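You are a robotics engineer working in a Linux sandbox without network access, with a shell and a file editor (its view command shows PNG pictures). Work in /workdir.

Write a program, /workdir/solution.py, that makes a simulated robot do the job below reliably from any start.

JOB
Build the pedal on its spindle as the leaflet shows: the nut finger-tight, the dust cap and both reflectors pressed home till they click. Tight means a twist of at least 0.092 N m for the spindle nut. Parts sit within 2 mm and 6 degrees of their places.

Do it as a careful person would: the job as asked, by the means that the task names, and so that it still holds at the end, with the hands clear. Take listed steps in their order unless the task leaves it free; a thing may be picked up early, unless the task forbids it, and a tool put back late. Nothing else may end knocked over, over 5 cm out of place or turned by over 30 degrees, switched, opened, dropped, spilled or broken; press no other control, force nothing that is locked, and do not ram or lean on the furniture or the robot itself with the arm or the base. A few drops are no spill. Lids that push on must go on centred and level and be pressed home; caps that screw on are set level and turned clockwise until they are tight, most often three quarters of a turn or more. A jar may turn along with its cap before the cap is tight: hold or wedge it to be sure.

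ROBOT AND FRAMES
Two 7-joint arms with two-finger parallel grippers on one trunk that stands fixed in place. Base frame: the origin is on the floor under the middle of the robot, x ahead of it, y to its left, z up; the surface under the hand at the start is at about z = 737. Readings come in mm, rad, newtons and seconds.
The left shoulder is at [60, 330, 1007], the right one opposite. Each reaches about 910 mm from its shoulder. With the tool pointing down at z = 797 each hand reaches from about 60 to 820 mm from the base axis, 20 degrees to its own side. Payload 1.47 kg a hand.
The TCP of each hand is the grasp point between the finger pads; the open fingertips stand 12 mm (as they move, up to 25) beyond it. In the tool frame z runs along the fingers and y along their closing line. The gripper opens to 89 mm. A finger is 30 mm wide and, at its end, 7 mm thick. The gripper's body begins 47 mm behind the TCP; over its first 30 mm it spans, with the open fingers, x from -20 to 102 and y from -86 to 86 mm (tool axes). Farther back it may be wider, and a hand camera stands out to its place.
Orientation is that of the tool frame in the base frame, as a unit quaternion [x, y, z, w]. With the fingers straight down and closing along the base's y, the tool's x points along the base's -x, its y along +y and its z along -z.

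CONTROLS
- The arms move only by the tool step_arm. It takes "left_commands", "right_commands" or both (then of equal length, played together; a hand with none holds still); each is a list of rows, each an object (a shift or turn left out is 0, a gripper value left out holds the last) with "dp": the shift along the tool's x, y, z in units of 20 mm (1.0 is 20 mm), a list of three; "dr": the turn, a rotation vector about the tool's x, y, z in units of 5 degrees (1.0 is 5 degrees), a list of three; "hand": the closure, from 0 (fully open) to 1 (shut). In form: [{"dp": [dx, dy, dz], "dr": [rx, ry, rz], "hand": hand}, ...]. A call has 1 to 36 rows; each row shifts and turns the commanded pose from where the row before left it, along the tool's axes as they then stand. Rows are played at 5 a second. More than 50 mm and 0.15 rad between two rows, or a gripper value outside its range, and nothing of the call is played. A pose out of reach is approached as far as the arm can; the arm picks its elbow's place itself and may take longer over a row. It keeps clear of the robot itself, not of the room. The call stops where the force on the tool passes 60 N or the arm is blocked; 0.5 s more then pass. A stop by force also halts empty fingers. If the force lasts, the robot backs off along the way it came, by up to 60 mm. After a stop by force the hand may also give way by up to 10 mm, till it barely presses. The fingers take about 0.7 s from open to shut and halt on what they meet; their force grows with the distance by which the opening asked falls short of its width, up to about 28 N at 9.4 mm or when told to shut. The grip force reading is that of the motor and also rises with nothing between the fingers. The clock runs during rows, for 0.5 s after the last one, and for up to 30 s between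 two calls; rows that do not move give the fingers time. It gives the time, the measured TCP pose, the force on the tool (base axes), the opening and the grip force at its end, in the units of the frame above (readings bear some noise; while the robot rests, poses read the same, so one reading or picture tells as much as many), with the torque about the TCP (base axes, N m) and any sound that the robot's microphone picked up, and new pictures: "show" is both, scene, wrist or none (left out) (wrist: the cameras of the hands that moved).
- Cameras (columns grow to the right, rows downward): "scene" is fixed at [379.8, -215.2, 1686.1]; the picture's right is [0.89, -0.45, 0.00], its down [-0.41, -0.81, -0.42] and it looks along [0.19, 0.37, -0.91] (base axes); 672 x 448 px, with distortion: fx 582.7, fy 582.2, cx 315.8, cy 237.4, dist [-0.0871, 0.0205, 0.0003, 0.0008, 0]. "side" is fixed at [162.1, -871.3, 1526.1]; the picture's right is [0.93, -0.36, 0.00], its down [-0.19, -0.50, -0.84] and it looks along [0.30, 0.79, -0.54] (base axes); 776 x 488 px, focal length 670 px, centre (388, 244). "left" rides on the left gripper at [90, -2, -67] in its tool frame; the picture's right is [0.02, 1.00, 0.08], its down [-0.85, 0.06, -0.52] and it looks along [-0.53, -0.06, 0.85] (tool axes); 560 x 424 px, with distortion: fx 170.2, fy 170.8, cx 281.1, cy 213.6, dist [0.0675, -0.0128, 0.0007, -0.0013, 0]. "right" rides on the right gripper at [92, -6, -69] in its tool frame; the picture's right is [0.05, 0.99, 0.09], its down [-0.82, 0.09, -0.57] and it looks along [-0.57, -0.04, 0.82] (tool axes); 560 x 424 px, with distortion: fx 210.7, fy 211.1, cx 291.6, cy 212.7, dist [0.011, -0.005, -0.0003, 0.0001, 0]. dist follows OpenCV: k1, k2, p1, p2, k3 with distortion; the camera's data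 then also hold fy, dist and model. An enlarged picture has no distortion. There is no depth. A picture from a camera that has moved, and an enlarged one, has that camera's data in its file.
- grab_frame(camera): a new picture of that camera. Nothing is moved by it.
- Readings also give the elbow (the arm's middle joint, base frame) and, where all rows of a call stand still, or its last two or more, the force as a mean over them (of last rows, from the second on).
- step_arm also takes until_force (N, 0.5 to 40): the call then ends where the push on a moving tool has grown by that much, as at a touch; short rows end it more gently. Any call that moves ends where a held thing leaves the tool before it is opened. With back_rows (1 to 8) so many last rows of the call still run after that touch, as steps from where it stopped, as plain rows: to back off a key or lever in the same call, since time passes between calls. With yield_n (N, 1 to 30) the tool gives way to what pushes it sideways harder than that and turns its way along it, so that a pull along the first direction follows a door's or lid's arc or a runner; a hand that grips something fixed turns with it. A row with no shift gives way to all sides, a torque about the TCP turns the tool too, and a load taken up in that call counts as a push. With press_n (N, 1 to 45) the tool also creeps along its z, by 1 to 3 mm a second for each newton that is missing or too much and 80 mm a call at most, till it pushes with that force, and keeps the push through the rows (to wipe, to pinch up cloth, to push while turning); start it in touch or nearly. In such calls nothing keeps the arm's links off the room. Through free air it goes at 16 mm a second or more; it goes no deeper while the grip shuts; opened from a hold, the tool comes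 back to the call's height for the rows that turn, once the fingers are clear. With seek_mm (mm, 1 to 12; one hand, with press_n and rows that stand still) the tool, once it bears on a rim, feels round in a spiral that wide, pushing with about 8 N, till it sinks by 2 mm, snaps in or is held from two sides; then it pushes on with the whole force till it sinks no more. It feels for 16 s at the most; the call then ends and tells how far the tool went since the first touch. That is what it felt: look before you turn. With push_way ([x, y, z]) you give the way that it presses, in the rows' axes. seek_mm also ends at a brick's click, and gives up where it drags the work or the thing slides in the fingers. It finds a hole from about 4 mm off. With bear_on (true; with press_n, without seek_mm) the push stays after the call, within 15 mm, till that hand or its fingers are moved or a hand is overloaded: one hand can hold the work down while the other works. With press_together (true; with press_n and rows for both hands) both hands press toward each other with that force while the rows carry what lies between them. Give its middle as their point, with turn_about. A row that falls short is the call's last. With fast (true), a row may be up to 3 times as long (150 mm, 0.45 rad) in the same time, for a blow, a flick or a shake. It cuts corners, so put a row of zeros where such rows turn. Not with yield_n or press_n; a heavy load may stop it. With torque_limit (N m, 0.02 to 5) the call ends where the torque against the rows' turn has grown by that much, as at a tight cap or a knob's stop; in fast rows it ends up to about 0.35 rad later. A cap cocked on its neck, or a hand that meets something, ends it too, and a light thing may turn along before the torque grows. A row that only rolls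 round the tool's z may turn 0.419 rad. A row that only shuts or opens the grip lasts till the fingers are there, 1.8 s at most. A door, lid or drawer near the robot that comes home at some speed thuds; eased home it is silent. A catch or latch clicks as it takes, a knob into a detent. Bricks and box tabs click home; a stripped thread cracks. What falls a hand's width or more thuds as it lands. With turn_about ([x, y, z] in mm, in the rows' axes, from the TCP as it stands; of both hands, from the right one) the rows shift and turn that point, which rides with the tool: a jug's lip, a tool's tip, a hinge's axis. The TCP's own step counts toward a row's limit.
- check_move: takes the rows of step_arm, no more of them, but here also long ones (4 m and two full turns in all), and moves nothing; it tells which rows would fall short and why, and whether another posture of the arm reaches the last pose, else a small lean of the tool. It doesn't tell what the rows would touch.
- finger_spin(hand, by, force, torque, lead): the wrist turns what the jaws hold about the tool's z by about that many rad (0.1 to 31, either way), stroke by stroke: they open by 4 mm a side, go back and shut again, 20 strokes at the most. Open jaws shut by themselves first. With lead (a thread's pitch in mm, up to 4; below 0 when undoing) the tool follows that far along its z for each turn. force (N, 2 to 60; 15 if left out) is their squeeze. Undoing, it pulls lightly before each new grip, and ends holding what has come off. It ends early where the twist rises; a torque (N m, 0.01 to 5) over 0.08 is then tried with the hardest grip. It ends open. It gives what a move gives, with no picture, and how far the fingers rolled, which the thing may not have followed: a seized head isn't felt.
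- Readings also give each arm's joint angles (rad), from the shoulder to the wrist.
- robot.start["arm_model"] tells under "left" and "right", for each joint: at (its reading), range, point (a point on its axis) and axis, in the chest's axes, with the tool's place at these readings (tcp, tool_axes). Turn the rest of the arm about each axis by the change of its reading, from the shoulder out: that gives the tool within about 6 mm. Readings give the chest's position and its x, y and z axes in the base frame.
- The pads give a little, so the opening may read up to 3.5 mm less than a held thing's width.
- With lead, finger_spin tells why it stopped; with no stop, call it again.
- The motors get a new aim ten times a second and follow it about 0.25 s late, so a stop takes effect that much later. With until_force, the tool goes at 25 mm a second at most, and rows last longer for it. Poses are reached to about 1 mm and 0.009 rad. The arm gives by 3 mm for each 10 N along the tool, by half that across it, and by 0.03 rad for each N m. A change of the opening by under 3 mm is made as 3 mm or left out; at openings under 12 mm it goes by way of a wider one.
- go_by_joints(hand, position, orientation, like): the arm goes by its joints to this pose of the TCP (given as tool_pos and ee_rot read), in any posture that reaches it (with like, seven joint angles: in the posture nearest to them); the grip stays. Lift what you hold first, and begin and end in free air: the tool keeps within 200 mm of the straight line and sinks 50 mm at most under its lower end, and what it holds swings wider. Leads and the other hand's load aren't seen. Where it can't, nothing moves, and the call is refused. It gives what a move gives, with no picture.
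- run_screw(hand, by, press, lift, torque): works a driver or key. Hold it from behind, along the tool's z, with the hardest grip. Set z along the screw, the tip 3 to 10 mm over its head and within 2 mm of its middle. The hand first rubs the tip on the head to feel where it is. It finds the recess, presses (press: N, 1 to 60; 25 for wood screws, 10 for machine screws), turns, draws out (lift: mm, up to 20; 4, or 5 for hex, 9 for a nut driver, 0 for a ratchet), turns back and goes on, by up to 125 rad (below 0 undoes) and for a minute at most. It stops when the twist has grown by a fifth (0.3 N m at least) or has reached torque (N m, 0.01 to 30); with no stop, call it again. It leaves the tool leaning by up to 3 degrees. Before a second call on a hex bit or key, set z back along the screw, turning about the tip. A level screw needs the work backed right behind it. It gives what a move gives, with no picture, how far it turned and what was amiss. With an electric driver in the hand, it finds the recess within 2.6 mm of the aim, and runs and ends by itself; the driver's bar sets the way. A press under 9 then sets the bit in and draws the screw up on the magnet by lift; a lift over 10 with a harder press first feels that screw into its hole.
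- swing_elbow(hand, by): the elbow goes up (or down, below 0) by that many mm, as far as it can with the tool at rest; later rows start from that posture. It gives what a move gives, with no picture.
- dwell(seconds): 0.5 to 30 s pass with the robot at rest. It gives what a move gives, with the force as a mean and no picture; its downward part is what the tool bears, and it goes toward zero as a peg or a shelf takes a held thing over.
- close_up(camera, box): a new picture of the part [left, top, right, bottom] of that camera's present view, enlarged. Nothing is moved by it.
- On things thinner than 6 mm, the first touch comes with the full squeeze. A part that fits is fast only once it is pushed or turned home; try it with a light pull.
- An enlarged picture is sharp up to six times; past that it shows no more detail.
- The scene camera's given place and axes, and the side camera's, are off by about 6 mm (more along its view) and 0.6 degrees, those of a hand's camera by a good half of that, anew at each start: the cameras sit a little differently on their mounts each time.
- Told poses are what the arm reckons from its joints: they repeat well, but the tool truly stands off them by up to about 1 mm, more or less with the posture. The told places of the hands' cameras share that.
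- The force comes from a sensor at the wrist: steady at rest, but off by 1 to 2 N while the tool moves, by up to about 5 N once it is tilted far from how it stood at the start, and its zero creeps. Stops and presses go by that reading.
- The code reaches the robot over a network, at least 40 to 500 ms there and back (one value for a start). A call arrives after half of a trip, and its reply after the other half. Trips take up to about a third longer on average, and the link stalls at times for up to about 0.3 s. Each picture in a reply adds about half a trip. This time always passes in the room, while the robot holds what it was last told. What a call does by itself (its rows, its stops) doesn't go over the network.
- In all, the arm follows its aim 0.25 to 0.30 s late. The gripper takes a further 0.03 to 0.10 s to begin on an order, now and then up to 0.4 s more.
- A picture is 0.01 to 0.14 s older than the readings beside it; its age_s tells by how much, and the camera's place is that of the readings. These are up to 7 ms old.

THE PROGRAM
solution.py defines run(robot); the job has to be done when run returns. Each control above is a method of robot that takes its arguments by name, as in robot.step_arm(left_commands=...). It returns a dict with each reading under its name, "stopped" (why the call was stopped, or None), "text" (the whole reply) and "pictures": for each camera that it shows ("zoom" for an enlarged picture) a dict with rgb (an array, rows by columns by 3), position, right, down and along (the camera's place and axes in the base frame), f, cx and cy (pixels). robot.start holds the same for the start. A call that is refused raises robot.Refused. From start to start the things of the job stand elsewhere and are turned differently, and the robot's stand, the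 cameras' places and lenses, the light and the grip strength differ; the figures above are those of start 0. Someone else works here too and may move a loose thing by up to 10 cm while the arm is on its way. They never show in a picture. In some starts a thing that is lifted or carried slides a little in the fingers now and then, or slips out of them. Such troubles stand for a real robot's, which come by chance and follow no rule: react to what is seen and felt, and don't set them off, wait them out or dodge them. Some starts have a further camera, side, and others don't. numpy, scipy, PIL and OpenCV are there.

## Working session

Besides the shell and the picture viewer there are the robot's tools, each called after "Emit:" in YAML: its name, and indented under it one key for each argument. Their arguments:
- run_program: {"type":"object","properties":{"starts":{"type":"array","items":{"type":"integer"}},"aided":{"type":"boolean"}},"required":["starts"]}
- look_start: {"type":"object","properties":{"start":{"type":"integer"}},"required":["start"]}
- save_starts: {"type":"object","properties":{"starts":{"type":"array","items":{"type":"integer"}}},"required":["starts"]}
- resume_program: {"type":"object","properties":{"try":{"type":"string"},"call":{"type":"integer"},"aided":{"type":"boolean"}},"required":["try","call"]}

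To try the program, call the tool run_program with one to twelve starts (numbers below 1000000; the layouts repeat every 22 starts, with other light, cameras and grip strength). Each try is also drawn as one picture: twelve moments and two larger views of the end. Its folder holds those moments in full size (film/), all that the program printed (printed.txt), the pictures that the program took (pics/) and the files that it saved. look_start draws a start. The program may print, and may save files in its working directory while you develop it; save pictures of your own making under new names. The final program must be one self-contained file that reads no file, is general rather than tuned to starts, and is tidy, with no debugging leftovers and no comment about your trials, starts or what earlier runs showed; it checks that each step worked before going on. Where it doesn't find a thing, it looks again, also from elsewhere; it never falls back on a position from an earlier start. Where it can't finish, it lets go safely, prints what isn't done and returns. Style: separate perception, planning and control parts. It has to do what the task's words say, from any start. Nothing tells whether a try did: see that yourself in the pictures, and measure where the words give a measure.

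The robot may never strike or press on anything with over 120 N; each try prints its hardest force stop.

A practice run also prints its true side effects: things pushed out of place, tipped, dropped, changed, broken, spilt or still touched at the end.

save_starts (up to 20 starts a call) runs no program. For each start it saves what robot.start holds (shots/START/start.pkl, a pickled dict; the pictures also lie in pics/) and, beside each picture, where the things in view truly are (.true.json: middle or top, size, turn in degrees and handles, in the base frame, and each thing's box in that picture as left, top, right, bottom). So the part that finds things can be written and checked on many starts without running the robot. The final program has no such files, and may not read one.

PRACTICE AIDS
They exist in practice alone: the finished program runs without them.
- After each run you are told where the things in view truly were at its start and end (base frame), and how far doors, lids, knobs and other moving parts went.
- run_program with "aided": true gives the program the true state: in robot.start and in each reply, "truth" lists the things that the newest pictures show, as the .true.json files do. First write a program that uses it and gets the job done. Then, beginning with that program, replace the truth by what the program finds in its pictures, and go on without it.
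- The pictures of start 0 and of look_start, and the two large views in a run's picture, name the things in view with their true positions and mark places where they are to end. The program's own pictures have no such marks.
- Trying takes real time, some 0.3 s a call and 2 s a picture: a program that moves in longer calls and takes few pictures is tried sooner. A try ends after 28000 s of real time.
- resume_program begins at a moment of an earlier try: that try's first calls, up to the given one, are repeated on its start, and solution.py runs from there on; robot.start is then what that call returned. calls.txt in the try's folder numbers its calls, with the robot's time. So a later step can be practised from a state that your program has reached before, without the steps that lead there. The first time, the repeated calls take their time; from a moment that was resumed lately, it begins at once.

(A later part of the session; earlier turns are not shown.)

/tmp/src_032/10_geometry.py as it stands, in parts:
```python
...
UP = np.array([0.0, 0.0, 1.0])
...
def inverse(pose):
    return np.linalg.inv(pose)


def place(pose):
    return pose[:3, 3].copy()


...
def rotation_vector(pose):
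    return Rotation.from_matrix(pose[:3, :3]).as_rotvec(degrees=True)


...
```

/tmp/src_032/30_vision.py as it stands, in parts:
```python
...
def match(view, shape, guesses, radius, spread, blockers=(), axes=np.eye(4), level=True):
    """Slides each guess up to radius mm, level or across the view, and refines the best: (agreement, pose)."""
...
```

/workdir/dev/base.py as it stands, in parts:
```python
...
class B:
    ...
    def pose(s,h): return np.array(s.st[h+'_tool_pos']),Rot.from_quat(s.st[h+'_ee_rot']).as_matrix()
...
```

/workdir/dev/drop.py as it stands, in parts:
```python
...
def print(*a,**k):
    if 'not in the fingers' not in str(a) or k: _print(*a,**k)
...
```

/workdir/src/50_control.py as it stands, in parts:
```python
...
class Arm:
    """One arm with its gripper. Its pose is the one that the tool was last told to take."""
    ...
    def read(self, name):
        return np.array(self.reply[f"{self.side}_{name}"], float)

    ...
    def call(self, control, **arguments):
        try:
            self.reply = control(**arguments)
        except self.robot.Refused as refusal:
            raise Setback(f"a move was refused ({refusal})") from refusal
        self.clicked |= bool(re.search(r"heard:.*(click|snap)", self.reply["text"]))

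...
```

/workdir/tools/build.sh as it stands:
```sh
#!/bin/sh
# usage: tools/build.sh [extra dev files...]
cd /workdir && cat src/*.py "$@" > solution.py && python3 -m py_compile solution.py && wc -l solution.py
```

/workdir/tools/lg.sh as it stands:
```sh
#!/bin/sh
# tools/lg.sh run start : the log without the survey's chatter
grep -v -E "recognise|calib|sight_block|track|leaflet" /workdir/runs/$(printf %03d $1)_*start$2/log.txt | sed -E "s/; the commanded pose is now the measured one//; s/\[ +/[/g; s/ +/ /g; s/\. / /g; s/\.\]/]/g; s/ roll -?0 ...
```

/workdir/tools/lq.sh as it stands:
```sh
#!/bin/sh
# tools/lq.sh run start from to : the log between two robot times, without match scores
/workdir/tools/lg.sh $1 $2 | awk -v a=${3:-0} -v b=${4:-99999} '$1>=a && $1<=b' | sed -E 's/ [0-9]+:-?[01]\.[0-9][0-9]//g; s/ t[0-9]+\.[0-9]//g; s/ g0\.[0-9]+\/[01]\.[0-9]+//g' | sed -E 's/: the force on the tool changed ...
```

```bash
cd /workdir && for d in runs/030_* runs/032_* runs/034_*; do r=${d#runs/0}; r=${r%%_*}; s=${d##*start}; echo "$r/$s" $(tools/lg.sh $r $s | sed -n '/touch green/,/transfer nut/p' | grep -E "press|fixture" | sed -E 's/^[0-9]+ fixture.*body (\[[^]]*\]).*/\1/; s/^[0-9]+ press \[[^]]*\] [-0-9.]+/ P/; s/\([-0-9,]+\)//g; s/>[-0-9.]+//g; s/ w [0-9.]+//; s/\[.stopped[^]]*\]/S/' ) | python3 -c "
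import sys,re
out=[];last=None
T=sys.stdin.read().split()
for i,t in enumerate(T):
    m=re.match(r'(-?[\d.]+):(-?\d+)',t); n=re.match(r'(-?[\d.]+):(-?\d+)',T[i+1]) if i+1<len(T) else None
    if m and last is not None and n and abs(float(m[1])-last)<.6 and abs(float(n[1])-float(m[1]))<.6 and int(n[2])>=int(m[2])-3: last=float(m[1]); continue
    last=float(m[1]) if m else None; out.append(t)
print(' '.join(out))"; done
```

```text
30/3 [0.6 0.29 0 ] P 2.2:1 2.3:11 3.1:13 3.7:17 3.8:26 4.7:28 5.6:32 7.4:34 9.8:34 9.9:38 9.7:0 [-0.03 0.29 0 ] P 2.6:2 3.0:39 2.8:1 [1.09 0.27 0 ] P 2.3:2 2.8:40 2.6:1S [-1.51 1.39 0 ] P 1.3:3 1.8:20 3.5:22 3.6:32 4.2:34 7.8:34 9.1:37 9.3:40 8.7:1 [1.53 1.02 0 ]
30/45 [1.59 -0.29 0 ] P 3.1:5 5.1:5 7.7:7 11.9:6 14.5:7 14.8:39 14.6:0 [0.25 -0.05 0 ]
30/52 [1.12 -0.22 0 ] P 2.3:6 2.5:14 3.5:16 4.5:19 8.3:20 8.6:38 8.6:1 [0.24 -0.43 0 ] P 2.0:2 2.5:39 2.3:1 [0.4 -0.16 0 ] P 2.4:5 2.7:38 1.7:0 [-2.37 0.04 0 ] P 0.3:3 1.1:21 2.7:23 3.1:31 1.8:2S 2.9:2 [0.39 -0.13 0 ] P 2.5:2 2.9:18 5.3:20 8.3:20 9.3:23 9.4:39 9.3:2 [0.12 -0.12 0 ]
30/63 [0.13 -0.12 0 ] P 2.9:1 3.0:14 3.6:17 4.9:19 7.3:20 9.3:21 9.4:33 15.7:29 15.8:40 15.6:1 [-0.84 0.15 0 ]
32/11 [-0 0 0] P 3.1:1 3.4:15 5.0:16 5.1:29 6.6:31 6.6:35 9.2:34 11.0:36 11.5:40 11.2:0S P 0.0:6 1.1:18 1.9:20 2.5:25 3.4:26 4.8:28 6.1:30 6.6:38 6.5:3 [0 0 0]
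32/3 [0 0 0] P 2.8:1 3.3:13 4.3:16 4.5:28 6.2:30 7.5:32 8.0:38 7.7:1S P 0.0:2 1.0:20 2.7:22 1.3:0S 1.1:1 [0.45 0.98 0 ] P 3.1:1 3.2:30 4.2:34 4.5:38 4.2:1 P 0.0:4 1.1:21 1.8:24 2.6:25 4.6:28 5.7:27 6.3:32 6.2:2 [0 0 0]
32/4 [0 0 0] P 2.7:1 3.1:10 4.3:13 4.5:24 6.1:24 6.2:29 8.9:29 10.3:31 10.4:38 10.3:1 P 0.0:4 0.8:22 2.2:24 3.8:26 6.0:26 7.1:28 7.5:39 7.2:0 [0.64 1.19 0 ]
32/5 [0 0 0] P 3.3:1 3.6:15 4.8:17 4.9:30 6.7:32 8.1:34 8.5:39 8.1:0S P 0.2:4 1.1:20 1.8:24 1.9:27 2.6:30 3.2:33 4.3:35 5.3:38 8.2:36 9.1:37 9.3:40 9.3:0 [0 0 0] [0 0 0] [0 0 0]
32/6 [0 0 0] P 2.7:2 2.7:12 4.0:15 4.8:17 8.6:18 8.7:39 8.6:1 P -0.1:4 0.2:9 0.8:9 1.9:13 3.8:15 5.9:15 6.9:40 6.5:1 [-0.76 0.43 0 ]
32/7 [-0 0 0] P 2.7:1 2.9:14 3.9:16 4.6:20 4.7:32 6.3:32 6.3:37 7.7:37 8.9:38 10.2:39 9.8:2 P -0.4:3 0.7:26 1.8:28 3.1:31 4.4:32 5.8:33 7.0:35 7.6:41 7.3:0S [-1.08 -1.33 0 ]
32/8 [0 0 0] P 2.7:1 3.0:15 4.5:18 4.6:29 6.0:31 7.1:35 7.1:37 8.7:36 8.9:38 8.6:1S P 0.2:3 1.4:38 2.1:38 1.7:2 [-0.74 2.55 0 ] P 2.8:1 3.0:35 3.1:2 P 0.4:4 0.7:38 0.7:0 [0 0 0] P 2.9:1 3.3:40 2.8:0 P -0.4:4 0.5:26 0.7:3 [0.1 0.49 0 ] P 3.0:1 4.0:38 5.4:38 6.8:37 8.1:37 8.8:38 8.7:0S [0.01 0.3 0 ]
32/9 [0 -0 0] P 1.1:3 1.6:14 3.7:16 6.5:15 7.5:19 8.1:39 8.1:2 P -0.2:5 -0.2:-1 [1.83 0.21 0 ] P 1.0:2 1.4:39 1.1:0 P -0.1:3 -0.1:16 3.6:15 6.0:14 6.4:39 6.1:-1 [0.03 0.35 0 ] [0 0 0] [0 -0 0]
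34/12 [1.07 -1.11 0 ] P 2.4:1 2.9:14 4.9:15 6.4:16 9.1:18 9.3:40 16.2:1S P -0.2:4 -0.1:28 -0.3:2 [0.12 -0.13 0 ]
34/13 [-0.1 0.19 0 ] P 2.6:2 2.9:6 6.4:6 6.8:22 13.8:18 13.9:38 13.8:1 [0.17 -0.17 0 ]
34/14
34/15 [-0 0 0] P 2.1:3 2.1:10 3.4:13 3.6:22 4.4:23 5.4:26 7.1:28 9.8:28 9.8:37 16.9:30 16.9:38 16.8:1 [0 0 0]
34/16 [0 0 0] P 4.2:4 4.4:11 6.3:13 8.6:14 10.2:16 10.3:34 17.4:29 17.4:40 17.3:1 [0.28 0.18 0 ]
34/18 [-0 0 0] P 3.2:1 3.9:12 5.1:15 5.2:23 6.3:26 7.0:30 8.4:32 11.1:32 11.1:38 10.9:1 P 0.0:4 1.2:20 2.2:23 3.3:26 4.9:27 6.7:28 7.1:39 6.8:0 [0.31 0.57 0 ] [0 -0 0] [0 0 0]
```

```bash
cd /workdir && tools/lq.sh 32 8 | sed -n '/touch green/,/transfer nut/p' | grep -E "touch|press|mounted" | cut -c1-110 | head -8; cat > dev/t_hard.py <<'E'

np.set_printoptions(precision=1, suppress=True, linewidth=220)
def run(robot):
    arm=Arm(robot,SIDE); start=arm.pose
    def show(t): print(t,arm.reply['time_s'],place(arm.measured)-place(start),rotation_vector(inverse(start)@arm.measured),arm.force,arm.reply['stopped'])
    show('0')
    for n,k in ((30,{}),(45,{}),(45,{}),(10,{}),(45,dict(yield_n=2)),(45,dict(yield_n=6))):
        arm.call(robot.step_arm,**{SIDE+'_commands':[{}]*15},press_n=n,push_way=(-UP@arm.pose[:3,:3]).tolist(),**k); show(f'{n} {k}')
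        if n==30: print([l for l in arm.reply['text'].split('\n') if not l.startswith(('left_','right_','chest'))])
    arm.call(robot.dwell,seconds=1); show('dwell')
E
grep -E " (7[6-9][0-9])\.[0-9] s" runs/032_start8/calls.txt | tr '\n' ';' | sed 's/ s step_arm//g' | cut -c1-600
```

```text
763 touch green bearing right cost 1.0 w 0 end [620 -89 896] face -161 lean -0 foot [-0 0 34.69]
771 mounted green bearing True [-1.07 -2.84 15.59] yaw 0.9 tilt 0.3 high -24 
771 touch green bearing right cost 1.0 w 0 end [621 -86 895] face -161 lean -0 foot [-0.06 -0 34.69]
800 press [24.6 38 3.5] 8.9 2.7:1 2.7:6 2.8:11 3.0:15 4.5:18 4.5:22(-4,-2) 4.6:26(-4,-2) 4.6:29(-4,-1) 6.0:31 
818 press [15.7 38 3 ] 2.1 0.2:3 0.4:6 0.5:10 0.6:13 0.7:17 1.0:19 1.1:23 1.1:27 1.5:31 1.4:34 1.4:38(-4,-1) 2
826 mounted green bearing True [-1.13 0.49 6.95] yaw 0.3 tilt 2.0 high -90 
826 touch green bearing right cost 1.1 w 0 end [622 -89 896] face 169 lean -0 foot [-0.11 0 34.69]
849 press [16.3 38 3.5] 2.6 2.8:1 2.8:6 2.8:11(-4,-1) 2.9:15(-4,-1) 2.9:19(-4,-1) 2.9:23(-4,-2) 3.2:28(-5,-4) 
469 761.3;470 763.0;471 765.0;472 767.0;473 768.7;474 769.0 s close_up;475 771.2;476 771.5 s close_up;477 780.9;478 783.2;479 784.6;480 785.6;481 786.6;482 787.6;483 788.7;484 789.8;485 790.8;486 791.8;487 792.8;488 793.9;489 795.5;490 796.5;491 797.5;492 798.5;
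```

```bash
cd /workdir && echo "SIDE='right'" >> dev/t_hard.py && tools/build.sh dev/t_hard.py
```

```text
2109 solution.py
```

Emit:
resume_program:
  try: "032_start8"
  call: 479

```text
start 8: the program ran to its end; ended at 807 s after 7 calls; force stops 0; side effects: outer bearing is still touched; pressed on wallx+ with the arm or base; picture: runs/035_start8/film.png
truly, at the start (base frame, mm): pedal seal middle [576.0, -236.0, 756.0], turned -101.0 degrees; red sealed bearing middle [555.0, 50.0, 757.0], turned -77.0 degrees; pedal body middle [746.0, -18.0, 787.0], turned 32.0 degrees; green sealed bearing middle [624.0, 55.0, 758.0], turned -79.0 degrees; spindle nut middle [487.0, -139.0, 739.0], turned 74.0 degrees; dust cap middle [524.0, -29.0, 757.0], turned -19.0 degrees; pedal reflector middle [751.0, -160.0, 772.0], turned 110.0 degrees; pedal reflector middle [722.0, -211.0, 772.0], turned 110.0 degrees; spindle block middle [620.0, -90.0, 812.0], turned -86.0 degrees
truly, at the end (base frame, mm): pedal seal middle [623.0, -88.0, 788.0], turned -85.0 degrees; red sealed bearing middle [623.0, -88.0, 794.0], turned -102.0 degrees; pedal body middle [624.0, -86.0, 828.0], turned 94.0 degrees; green sealed bearing middle [623.0, -88.0, 873.0], turned -95.0 degrees; spindle nut middle [487.0, -139.0, 739.0], turned 74.0 degrees; dust cap middle [527.0, -28.0, 757.0], turned -19.0 degrees; pedal reflector middle [753.0, -159.0, 772.0], turned 110.0 degrees; pedal reflector middle [724.0, -210.0, 772.0], turned 110.0 degrees; spindle block middle [623.0, -88.0, 812.0], turned -86.0 degrees; pedal board middle [652.0, -86.0, 747.0], turned -86.0 degrees; pedal leaflet middle [912.0, -59.0, 864.0], turned -89.0 degrees
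0 784.6 [0. 0. 0.] [ 0.  0. -0.] [1.  0.3 0.6] None
30 {} 788.4 [ 1.   0.4 -4.5] [-0.2  0.4  0.1] [-11.2  -5.   29.6] None
['time_s: 788.4', "right joints allow a turn about the tool's z of: [3.142, -3.491]", 'hardest press of base, trunk or arm so far: 96 N', 'stops so far: 27']
45 {} 792.2 [ 2.8  1.  -8. ] [-0.4  1.1  0.1] [-13.4  -7.3  44.7] None
45 {} 796.0 [ 3.1  1.2 -8. ] [-0.5  1.1  0.2] [-13.5  -7.3  44.5] None
10 {} 797.7 [ 3.3  0.  -7.9] [-0.4  0.8  0.1] [0.8 0.7 1.1] stopped in row 5 (right hand): the held thing left the tool; the commanded pose is now the measured one
45 {'yield_n': 2} 801.5 [ 4.2  0.  -9.5] [-1.3  0.1  0.4] [ 1.3  1.  45.5] None
45 {'yield_n': 6} 805.3 [ 4.2  0.  -9.5] [-1.3  0.1  0.4] [ 1.8  1.4 44.3] None
dwell 807.1 [ 4.2  0.  -9.5] [-1.3  0.1  0.4] [ 2.   1.4 44.2] None
```

```bash
cd /workdir && W=210; export W; echo 18; tools/lq.sh 34 18 | sed -n '1,/touch seal/p' | grep -E "transfer|reply|loose|ELBOW|DROP" | head -14; echo 15; tools/lq.sh 34 15 | grep -B3 "met something" | grep -E "transfer|reply|loose|touch|DROP"; echo 14; tools/lq.sh 34 14 | grep -B4 "did not get" | head -12;  tools/lq.sh 34 18 | grep ELBOW | awk '$4+0>490' | head -5
```

```text
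18
42 transfer seal left cost 7.4 w 23 pick [608 231 774] face 170 lean -0 end [641 85 862] face 157 lean -0 h 57.7 foot [-7 -0 19.36]
67 loose seal True [600.33 231.33 755.91] [600.33 231.33 753.95] yaw -5.2 table 734.9
67 transfer seal left cost 7.4 w 23 pick [600 231 773] face 175 lean -0 end [634 87 861] face 157 lean -0 h 57.7 foot [0 -0 19.36]
79 transfer seal left cost 6.7 w 23 end [634 87 861] face 157 lean -0 h 57.7 foot [0 -0 19.36]
15
152 touch seal right cost 5.7 w 0 end [599 -59 837] face -177 lean 52 foot [-20.16 0 28.46]
167 reply right ["stopped in row 23 (right hand) touch] [599 -58 844] face -177 lean 53 w 13.6 F [-0.4 1.2 -1 ]
568 loose body True [577.15 238.25 766.13] [612.46 258.67 766.13] yaw -60.0 tilt 90.0 table 750.3
568 transfer body right cost 10.4 w 27 pick [572 233 783] face -150 lean 45 roll -6 end [619 -75 850] face 123 lean -45 h 0.0 foot [21.74 0 45.99]
576 reply right ["stopped in row 5 (right hand) touch] [561 225 802] face -150 lean 45 roll -6 w 31.7 F [-1.1 0.5 0.6]
583 loose body True [582.76 242.41 767.29] [618.04 262.88 767.29] yaw -59.9 tilt 90.0 table 751.3
583 transfer body right cost 12.6 w 27 pick [578 237 784] face -150 lean 45 roll -6 end [624 -71 851] face 123 lean -45 h 0.0 foot [21.74 0 45.99]
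591 reply right ["stopped in row 6 (right hand) touch] [569 232 802] face -150 lean 45 roll -7 w 31.7 F [-0.6 0.4 1.4]
14
41 transfer seal left cost 7.3 w 22 pick [548 104 780] face 140 lean -0 end [619 -21 864] face 144 lean -0 h 55.1 foot [7 -0 19.27]
59 not reached [-1.19 -1.54 0.1 ] [-0.62 -0.02 0.07]
60 not reached [1.01 -0.44 0.5 ] [-0.11 0.04 0.18]
62 not reached [-0.69 0.96 -0.8 ] [0.43 -0.16 -0.4 ]
62 SETBACK the left hand did not get where it was sent
--
586 reply right ['right hand out of reach, approached as far as the arm can: row 1 (row 1: joint 1 at its end (1 is at the shoulder); short by 17.0 mm and 0.0 rad)'] [576 79 1060] face 180 lean 25 w 88.8 F [0.9
588 not reached [-69.95 -50.57 1.36] [0.09 0.07 0.14]
589 reply right ['right hand out of reach, approached as far as the arm can: row 1 (row 1: joint 1 at its end (1 is at the shoulder); short by 17.0 mm and 0.0 rad)'] [577 78 1059] face -180 lean 25 w 88.8 F [1 
591 not reached [-69.85 -50.17 1.96] [0.09 0.07 0.14]
591 SETBACK the right hand did not get where it was sent
--
1638 ELBOW [176.0, 513.0, 1210.9] [-71 44 77 157 -175 27 122] [424 124 791] face 155 lean 40 roll 10 left_commands
1641 ELBOW [154.9, 563.9, 1165.1] [-79 54 71 147 -174 15 103] [406 136 792] face 140 lean 53 left_commands
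```

```bash
cd /workdir && wc -l src/*.py && cat src/00_head.py src/10_geometry.py src/25_kit.py
```

```text
    22 src/00_head.py
    99 src/10_geometry.py
   255 src/20_shapes.py
   197 src/25_kit.py
   180 src/30_vision.py
   377 src/35_perception.py
   323 src/40_planning.py
   190 src/50_control.py
   455 src/60_job.py
  2098 total
"""Builds a bicycle pedal on its spindle with a two-armed robot.

Parts of this file, each using only those before it:
  geometry    poses and small helpers
  shapes      measured models of the kit and of the gripper
  perception  finds and measures things in the pictures of the hand cameras
  planning    chooses hands, grips and free spots, within reach and clear of other things
  control     moves one arm: free motion, gripping, pushing by feel
  job         the leaflet's steps, each checked and repeated where needed

Units are mm, degrees and newtons. A pose is a 4 x 4 matrix in the base frame.
"""
import functools
import itertools
import re
from dataclasses import dataclass, replace

import cv2
import numpy as np
from scipy import ndimage
from scipy.spatial.transform import Rotation


# ---------------------------------------------------------------------------------------------
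# Geometry
# ---------------------------------------------------------------------------------------------

UP = np.array([0.0, 0.0, 1.0])


def shift(x=0.0, y=0.0, z=0.0):
    pose = np.eye(4)
    pose[:3, 3] = x, y, z
    return pose


def turn(x=0.0, y=0.0, z=0.0):
    """The pose turned by this rotation vector."""
    pose = np.eye(4)
    pose[:3, :3] = cv2.Rodrigues(np.radians([x, y, z]).astype(float))[0]
    return pose


def nudge(values):
    """The pose given by three shifts and a rotation vector."""
    return shift(*values[:3]) @ turn(*values[3:6])


def inverse(pose):
    return np.linalg.inv(pose)


def place(pose):
    return pose[:3, 3].copy()


def placed(pose, point):
    """The same orientation at another point."""
    pose = pose.copy()
    pose[:3, 3] = point
    return pose


def apply(pose, points):
    return np.asarray(points, float) @ pose[:3, :3].T + pose[:3, 3]


def about(point, rotation):
    """The motion that turns space about this point."""
    return shift(*point) @ rotation @ shift(*-np.asarray(point, float))


def rotation_vector(pose):
    return Rotation.from_matrix(pose[:3, :3]).as_rotvec(degrees=True)


def length(vectors):
    return np.linalg.norm(vectors, axis=-1)


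def unit(vectors):
    return vectors / np.maximum(length(vectors), 1e-9)[..., None]


def dot(a, b):
    return np.sum(a * b, axis=-1)


def angle_between(a, b):
    return np.degrees(np.arctan2(length(np.cross(a, b)), dot(a, b)))


def turn_onto(a, b):
    """The shortest turn that takes direction a to direction b."""
    return turn(*unit(np.cross(a, b)) * angle_between(a, b))


def heading(vector):
    return np.degrees(np.arctan2(vector[1], vector[0]))


def wrapped(angle, period=360.0):
    return (angle + period / 2) % period - period / 2


def tilt(pose):
    return angle_between(pose[:3, 2], UP)


def upright(pose, point):
    """The pose stood upright about one of its own points, without any growth."""
    return placed(turn(z=heading(pose[:3, 0])), apply(pose, point)) @ shift(*-np.asarray(point, float))


def grown(scale):
    return np.diag([scale, scale, scale, 1.0])


def best_of(entries):
    """The entry whose first item, its score, is the highest."""
    return max(entries, key=lambda entry: entry[0])


# ---------------------------------------------------------------------------------------------
# The kit and the scene
# ---------------------------------------------------------------------------------------------

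def spins(step, span=360):
    return [turn(z=angle) for angle in np.arange(0, span, step)]


@dataclass(eq=False)
class Hold:
    """Where the pads may touch a part: on a line between two heights, closing across it at these headings."""
    heights: tuple
    width: float
    headings: tuple = (0,)
    gap: float = 4.0  # between each open finger and the part
    cost: float = 0.0
    flat: float = 0.0  # how far the part is flat to each side of the line
    frame: np.ndarray = None  # whose z axis is the line, if not the part's own


@dataclass(eq=False)
class Seat:
    """Where a part belongs. Heights are those of the part's foot above its home."""
    home: np.ndarray  # its pose in the frame of the block, or of the body
    mouth: float  # where it meets the spindle, the neck or the slot
    caught: float  # below this it stays on when let go
    release: tuple  # where the fingers are to let go, the better first
    force: float  # the hardest push that it gets
    opening: float  # of the fingers that push it
    on_body: bool = False
    shallow: bool = False  # it catches by less than the cameras can tell
    threaded: bool = False
    clicks: bool = False


@dataclass(eq=False)
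class Part:
    name: str
    paint: str
    shape: Shape
    symmetries: list  # the turns that leave it the same
    rests: list  # the ways in which it can lie, as turns
    holds: list
    seat: Seat
    sided: bool = False  # its top differs from its bottom
    pose: np.ndarray = None  # None while it is lost
    mounted: bool = False  # on its seat, though perhaps not home
    locked: bool = False  # has clicked, or is tight
    seated: bool = False  # has been seen at home

    @property
    def round(self):
        return len(self.symmetries) > 6

    @property
    def tall(self):
        return self.shape.high[2] > 15

    @property
    def keyed(self):
        """Whether it goes onto its seat only at one heading."""
        return self.seat.on_body and not self.round

    @property
    def flips(self):
        """The turns, end for end, that could be mistaken for each other."""
        return [np.eye(4), about(self.shape.middle, turn(x=180))][:1 + self.sided]

    @property
    def middle(self):
        return apply(self.pose, self.shape.middle)

    def resting(self, rotation, point):
        """Its pose when it lies this way round, with its middle over this point of the ground."""
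        x, y, _ = apply(rotation, self.shape.middle)
        return shift(*point - np.array([x, y, apply(rotation, self.shape.points)[:, 2].min()])) @ rotation

    def squared(self, pose, tolerance):
        """The pose, with a lean within the tolerance put down to the error of measuring."""
        lean, level = wrapped(tilt(pose), 90), unit(np.cross(UP, pose[:3, 2]))
        if abs(lean) < tolerance:
            pose = about(apply(pose, self.shape.middle), turn(*-lean * level)) @ pose
        if self.round and 15 < tilt(pose) < 165:
            pose = pose @ turn(z=wrapped(heading(level @ pose[:3, :3]) - 90, 15))
        return pose


def kit(s):
    """The parts at scale s, in the leaflet's order."""
    def hold(low, high, width, *more, **options):
        return Hold((low * s, high * s), width * s, *more, **options)

    def seat(home, mouth, caught, release, force, opening, across=0.0, **options):
        return Seat(shift(across * s, 0, home * s), (mouth - home) * s, (caught - home) * s,
                    tuple((height - home) * s for height in release), force, opening * s, **options)

    def lying(step, span=360, roll=0):
        return [spin @ turn(x=90) @ turn(z=roll) for spin in spins(step, span)]

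    def ring(name, paint, outer, inner, height, bands, home):
        return Part(name, paint, ring_shape(outer, inner, height, bands).scaled(s), spins(15), [np.eye(4)],
                    [hold(0.4, height - 0.4, 2 * outer)], home)

    def reflector(name, across):
        ends = [np.eye(4), about((0, 0, 26.15 * s), turn(x=180))]
        return Part(name, "orange", Shape([box(2.3, 6.45, (0, 52.3), rounding=0.4)], 1.0).scaled(s),
                    [end @ spin for end in ends for spin in spins(180)],
                    spins(15, 180) + lying(10, 180, 90) + lying(10, 180),
                    [hold(42, 52, 4.6, (90,), flat=3), hold(42, 50, 12.9, cost=3, flat=1.8),
                     hold(-1.8, 1.8, 52.3, cost=5, flat=5, frame=shift(z=26.15 * s) @ turn(y=90) @ turn(z=90))],
                    seat(17.9, 70.07, 58, (32,), 40, 0, across, on_body=True, clicks=True))

    return [ring("seal", "black", 12.05, 6.15, 4.1, (), seat(39.5, SPINDLE_TIP, 120, (39.5, 100), 38, 13.8)),
            ring("red bearing", "red", 12.04, 6.2, 6, (8.12, 10.58),
                 seat(43.6, SPINDLE_TIP, 120, (43.6, 100), 38, 13.8)),
            Part("body", "blue", body_shape().scaled(s), spins(180), spins(10, 180) + lying(10, 180),
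                 [hold(70.5, 77, 31.9, (0, 30, 60, 90, 120, 150)), hold(33, 49, 27.2, (83.5, 90, 96.5), 2.4, 1)],
                 seat(40.5, SPINDLE_TIP, 70, (40.5,), 30, 13.8), sided=True),
            ring("green bearing", "green", 11.05, 4.18, 7, (6.47, 9.36),
                 seat(115.6, SPINDLE_TIP, 132.2, (129,), 38, 11, shallow=True)),
            Part("nut", "steel", nut_shape().scaled(s), spins(60), spins(15, 60) + lying(15, 180),
                 [hold(1, 8.5, 13.06, flat=2.5), hold(1, 8.5, 14.6, (90,), cost=9)],
                 seat(122.9, SPINDLE_TIP, 134.5, (130.5,), 8, 0, threaded=True)),
            Part("dust cap", "black", cap_shape().scaled(s), spins(15), [np.eye(4)] + lying(15, 180),
                 [hold(3, 15.5, 32.5)], seat(77, 82.3, 80.5, (78,), 44, 0, on_body=True, clicks=True), sided=True),
            reflector("first reflector", 42), reflector("second reflector", -42)]


class Scene:
    """Where the things on the table are, as far as known. The block stands loose on a loose board."""

    def __init__(self, block, scale):
        self.board = self.block = block
        self.leaflet, self.leaflet_shape = None, leaflet_shape()
        self.parts, self.gauged = kit(scale), []
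        self.body, self.top_bearing = self.parts[2:4]
        self.resize(scale)

    def resize(self, scale):
        self.scale = scale
        self.block_shape, self.board_shape = block_shape().scaled(scale), board_shape().scaled(scale)
        self.fittings = [shape.scaled(scale) for shape in fitting_shapes()]
        for part, sized in zip(self.parts, kit(scale)):
            part.shape, part.symmetries, part.holds, part.seat = sized.shape, sized.symmetries, sized.holds, sized.seat

    @property
    def table(self):
        return self.board[2, 3] + self.board_shape.low[2]

    def home(self, part):
        return (self.body.pose if part.seat.on_body else self.block) @ part.seat.home

    def over_board(self, point):
        return self.board_shape.contains(apply(inverse(self.board), point) * [1, 1, 0] - UP)

    def ground(self, point):
        """The point of the table, the board, the block or a peg that lies under this one."""
        on_board, on_block = [apply(inverse(pose), point)[:2] / self.scale for pose in (self.board, self.block)]
        height = 27 if abs(on_block).max() < 50 else 8 if length(PEGS - on_board).min() < 8 else 0
        return np.array([*point[:2], self.board[2, 3] + height * self.scale if self.over_board(point) else self.table])

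    def standing(self, *without):
        """The (shape, pose) of all that stands on the board or beside it, without these shapes."""
        things = [(self.block_shape, self.block), *[(shape, self.board) for shape in self.fittings],
                  *[(part.shape, part.pose) for part in self.parts if part.pose is not None]]
        return [(shape, pose) for shape, pose in things if shape not in without]

    def things(self, *without):
        leaflet = [] if self.leaflet is None else [(self.leaflet_shape, self.leaflet)]
        return [(self.board_shape, self.board)] + leaflet + self.standing(*without)

    def carry(self, motion, chosen):
        for part in self.parts:
            if part.pose is not None and chosen(part):
                part.pose = motion @ part.pose

    def reframe(self, motion):
        """Moves everything, for each hand and posture measures in a slightly different frame."""
        self.carry(motion, lambda part: True)
        self.board, self.block = motion @ self.board, motion @ self.block
        self.leaflet = None if self.leaflet is None else motion @ self.leaflet

    def move_board(self, pose):
        motion = pose @ inverse(self.board)
        self.carry(motion, lambda part: self.over_board(part.middle))
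        self.board, self.block = pose, motion @ self.block

    def move_block(self, pose):
        self.reframe(shift(z=pose[2, 3] - self.block[2, 3]))
        self.carry(pose @ inverse(self.block), lambda part: part.mounted)
        self.block = pose

    def move_body(self, pose):
        self.carry(pose @ inverse(self.body.pose), lambda part: part.mounted and part.seat.on_body)
        self.body.pose = pose
```

```bash
cd /workdir && cat src/50_control.py
```

```text
# ---------------------------------------------------------------------------------------------
# Control
# ---------------------------------------------------------------------------------------------

EASY_JOINTS = [0, -0.3, 0, 1.5, 0, 1.5, 0]  # rad: elbow up, wrist bent down


class Setback(Exception):
    """A step went wrong in a way that another attempt may mend."""


def rows_through(start, poses):
    """The rows of step_arm that lead through these poses."""
    steps = [inverse(a) @ b for a, b in zip([start, *poses], poses)]
    return [{"dp": (place(step) / 20).tolist(), "dr": (rotation_vector(step) / 5).tolist()} for step in steps]


def straight(start, end, step):
    """Poses that lead straight to the end, at most step mm and a few degrees apart."""
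    offset, rotation = place(end) - place(start), rotation_vector(inverse(start) @ end)
    count = int(max(length(offset) / step, length(rotation) / min(step, 8))) + 1
    return [shift(*offset * t) @ start @ turn(*rotation * t) for t in np.arange(1, count + 1) / count]


class Arm:
    """One arm with its gripper. Its pose is the one that the tool was last told to take."""

    def __init__(self, robot, side):
        self.robot, self.side, self.reply = robot, side, robot.start
        model = robot.start["arm_model"][side]
        self.shoulder = np.add(robot.start["chest position"], model["point"][0])
        self.sense = -np.sign(np.dot(model["axis"][6], model["tool_axes"][2]))
        self.pose, self.clicked = self.measured, False

    def read(self, name):
        return np.array(self.reply[f"{self.side}_{name}"], float)

    @property
    def measured(self):
        return shift(*self.read("tool_pos")) @ turn(*Rotation.from_quat(self.read("ee_rot")).as_rotvec(degrees=True))

    @property
    def force(self):
        return self.read("wrist_force")

    @property
    def width(self):
        return float(self.read("gripper_width"))

    @property
    def joints(self):
        return np.degrees(self.read("joint angles"))

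    @property
    def twist(self):
        return self.sense * self.joints[6]

    @property
    def wound(self):
        """Whether the forearm has rolled over, so that the wrist can no longer bend far down."""
        return abs(self.joints[4]) > 115

    def call(self, control, **arguments):
        try:
            self.reply = control(**arguments)
        except self.robot.Refused as refusal:
            raise Setback(f"a move was refused ({refusal})") from refusal
        self.clicked |= bool(re.search(r"heard:.*(click|snap)", self.reply["text"]))

    def play(self, poses, **options):
        """Goes through the poses, one in each row. Returns whether nothing stopped it."""
        for first in range(0, len(poses), 36):
            batch = poses[first:first + 36]
            self.call(self.robot.step_arm, **{f"{self.side}_commands": rows_through(self.pose, batch)}, **options)
            if self.reply["stopped"] or re.search("out of reach|leant on", self.reply["text"]):
                self.pose = self.measured
                return False
            self.pose = batch[-1]
        return True

    def can_play(self, poses):
        poses = poses[::-(len(poses) // 36 + 1)][::-1]
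        return "fall short" not in self.robot.check_move(**{f"{self.side}_commands": rows_through(self.pose, poses)})["text"]

    def move(self, pose, step=8.0, **options):
        return self.play(straight(self.pose, pose, step), **options)

    def retreat(self, pose):
        """Moves the empty hand away, even if the robot takes that for losing its hold and stops."""
        any(self.move(pose) for _ in range(3))

    def raise_elbow(self):
        """Swings the elbow back over the line from shoulder to wrist.

        With a straight wrist that may wind the arm, so then it is done only to keep off the wall.
        """
        wrist = posture(self.shoulder, self.pose)[0]
        stray = dot(self.read("elbow") - self.shoulder, unit(np.cross(UP, wrist - self.shoulder)))
        if abs(stray) > 55 and (self.joints[5] > 35 or self.read("elbow")[1] > LANE[1] + 15):
            self.call(self.robot.swing_elbow, hand=self.side, by=150)
            self.pose = self.measured

    def unwind(self, pose):
        """Goes to this pose by the joints, into an easy posture."""
        self.call(self.robot.go_by_joints, hand=self.side, position=place(pose).tolist(),
                  orientation=Rotation.from_matrix(pose[:3, :3]).as_quat().tolist(), like=EASY_JOINTS)
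        self.pose = self.measured

    def reached(self, pose):
        """Whether the freely moving tool is at this pose. If not, later moves start from where it is."""
        error = inverse(pose) @ self.measured
        if length(place(error)) < 1.2 and length(rotation_vector(error)) < 0.8:
            return True
        self.pose = self.measured
        return False

    def approach(self, pose):
        """Moves slowly to the pose, or to a touch just short of it. From an earlier touch it backs off."""
        start = self.pose
        if not self.move(pose, 4, until_force=5) and length(place(pose) - place(self.pose)) > 3.5:
            self.move(start)
            raise Setback("the hand met something on its way in")

    def grip(self, width):
        closure = float(np.clip(1 - width / 89, 0, 1))
        self.call(self.robot.step_arm, **{f"{self.side}_commands": [{"hand": closure}, {}, {}]})

    def press(self, depth, force, step, to_click=False, sway=np.eye(4)):
        """Goes down in steps, by this depth or till it pushes this hard, and eases off. Returns how far it sank.

        The arm is springy and pushes sideways too, so each step gives way to the sideways load.
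        Sway is a motion made to and fro with the steps, which frees a part that sticks.
        """
        start, zero, load, sunk = self.pose, self.force, np.zeros(3), 0.0
        self.clicked = False
        while load[2] < force and sunk < depth - 0.5 and not (to_click and self.clicked):
            down = min(step, max(depth - sunk + load[2], 1.8), max(force - load[2], 1.8))
            going = self.move(shift(*np.clip(0.25 * load[:2], -2, 2), -down) @ sway @ self.pose)
            load, sunk, sway = self.force - zero, start[2, 3] - self.measured[2, 3], inverse(sway)
            skid = length(self.measured[:2, 3] - start[:2, 3])
            if not going or skid > 4 or self.measured[2, 3] - self.pose[2, 3] > 60:
                break
        self.move(placed(start, place(self.measured)))
        return sunk

    def rock(self, start, depth, force):
        """Walks a ring that sticks on down its shaft, by pressing on its near and its far side in turn."""
        way, sunk = unit(start[:3, 2] * [1, 1, 0]), start[2, 3] - self.pose[2, 3]
        for count, offset in enumerate([-3.5, 2] * 8):
            self.retreat(shift(z=4) @ self.pose)
            self.retreat(shift(*offset * way + (4 - sunk) * UP) @ start)
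            gain = self.press(depth - sunk + 4, force, 3.5) - 4
            sunk += gain
            if count and gain < 0.6:
                return

    def press_hardest(self):
        """Pushes along the fingers with all the force that the arm allows, and eases off."""
        start = self.pose
        self.play([start] * 20, press_n=45, yield_n=2)
        self.pose = placed(start, place(self.measured))

    def work_free(self, pivot, zero):
        """Lifts what is held off its place, rocking it about the pivot under a light pull if it sticks."""
        start, rise, angle = self.pose, 4.5, 0.0
        for _ in range(30):
            if not self.move(shift(z=rise) @ about(pivot, turn(*start[:3, 0] * angle)) @ start):
                return False
            pull, risen = zero[2] - self.force[2], apply(self.measured @ inverse(start), pivot)[2] - pivot[2]
            if risen > 8:
                return True
            rise += np.clip((4.3 - pull) / 1.2, -2, 4)
            angle = np.copysign(min(abs(angle) + 2.5, 11), -angle) if pull > 2.2 else 0.0
        return False

    def is_held_down(self):
        """Whether what the fingers hold resists a light pull."""
        start, zero = self.pose, self.force
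        self.move(shift(z=3) @ start)
        held = zero[2] - self.force[2] > 1.8 and self.measured[2, 3] < start[2, 3] + 1
        self.move(start)
        return held

    def spin(self, angle, torque, lead):
        """Screws on what is between the fingers. Returns whether the twist rose to this torque."""
        self.call(self.robot.finger_spin, hand=self.side, by=angle, force=15, torque=torque, lead=lead)
        self.pose = self.measured
        return "rose to the torque" in self.reply["text"]
```

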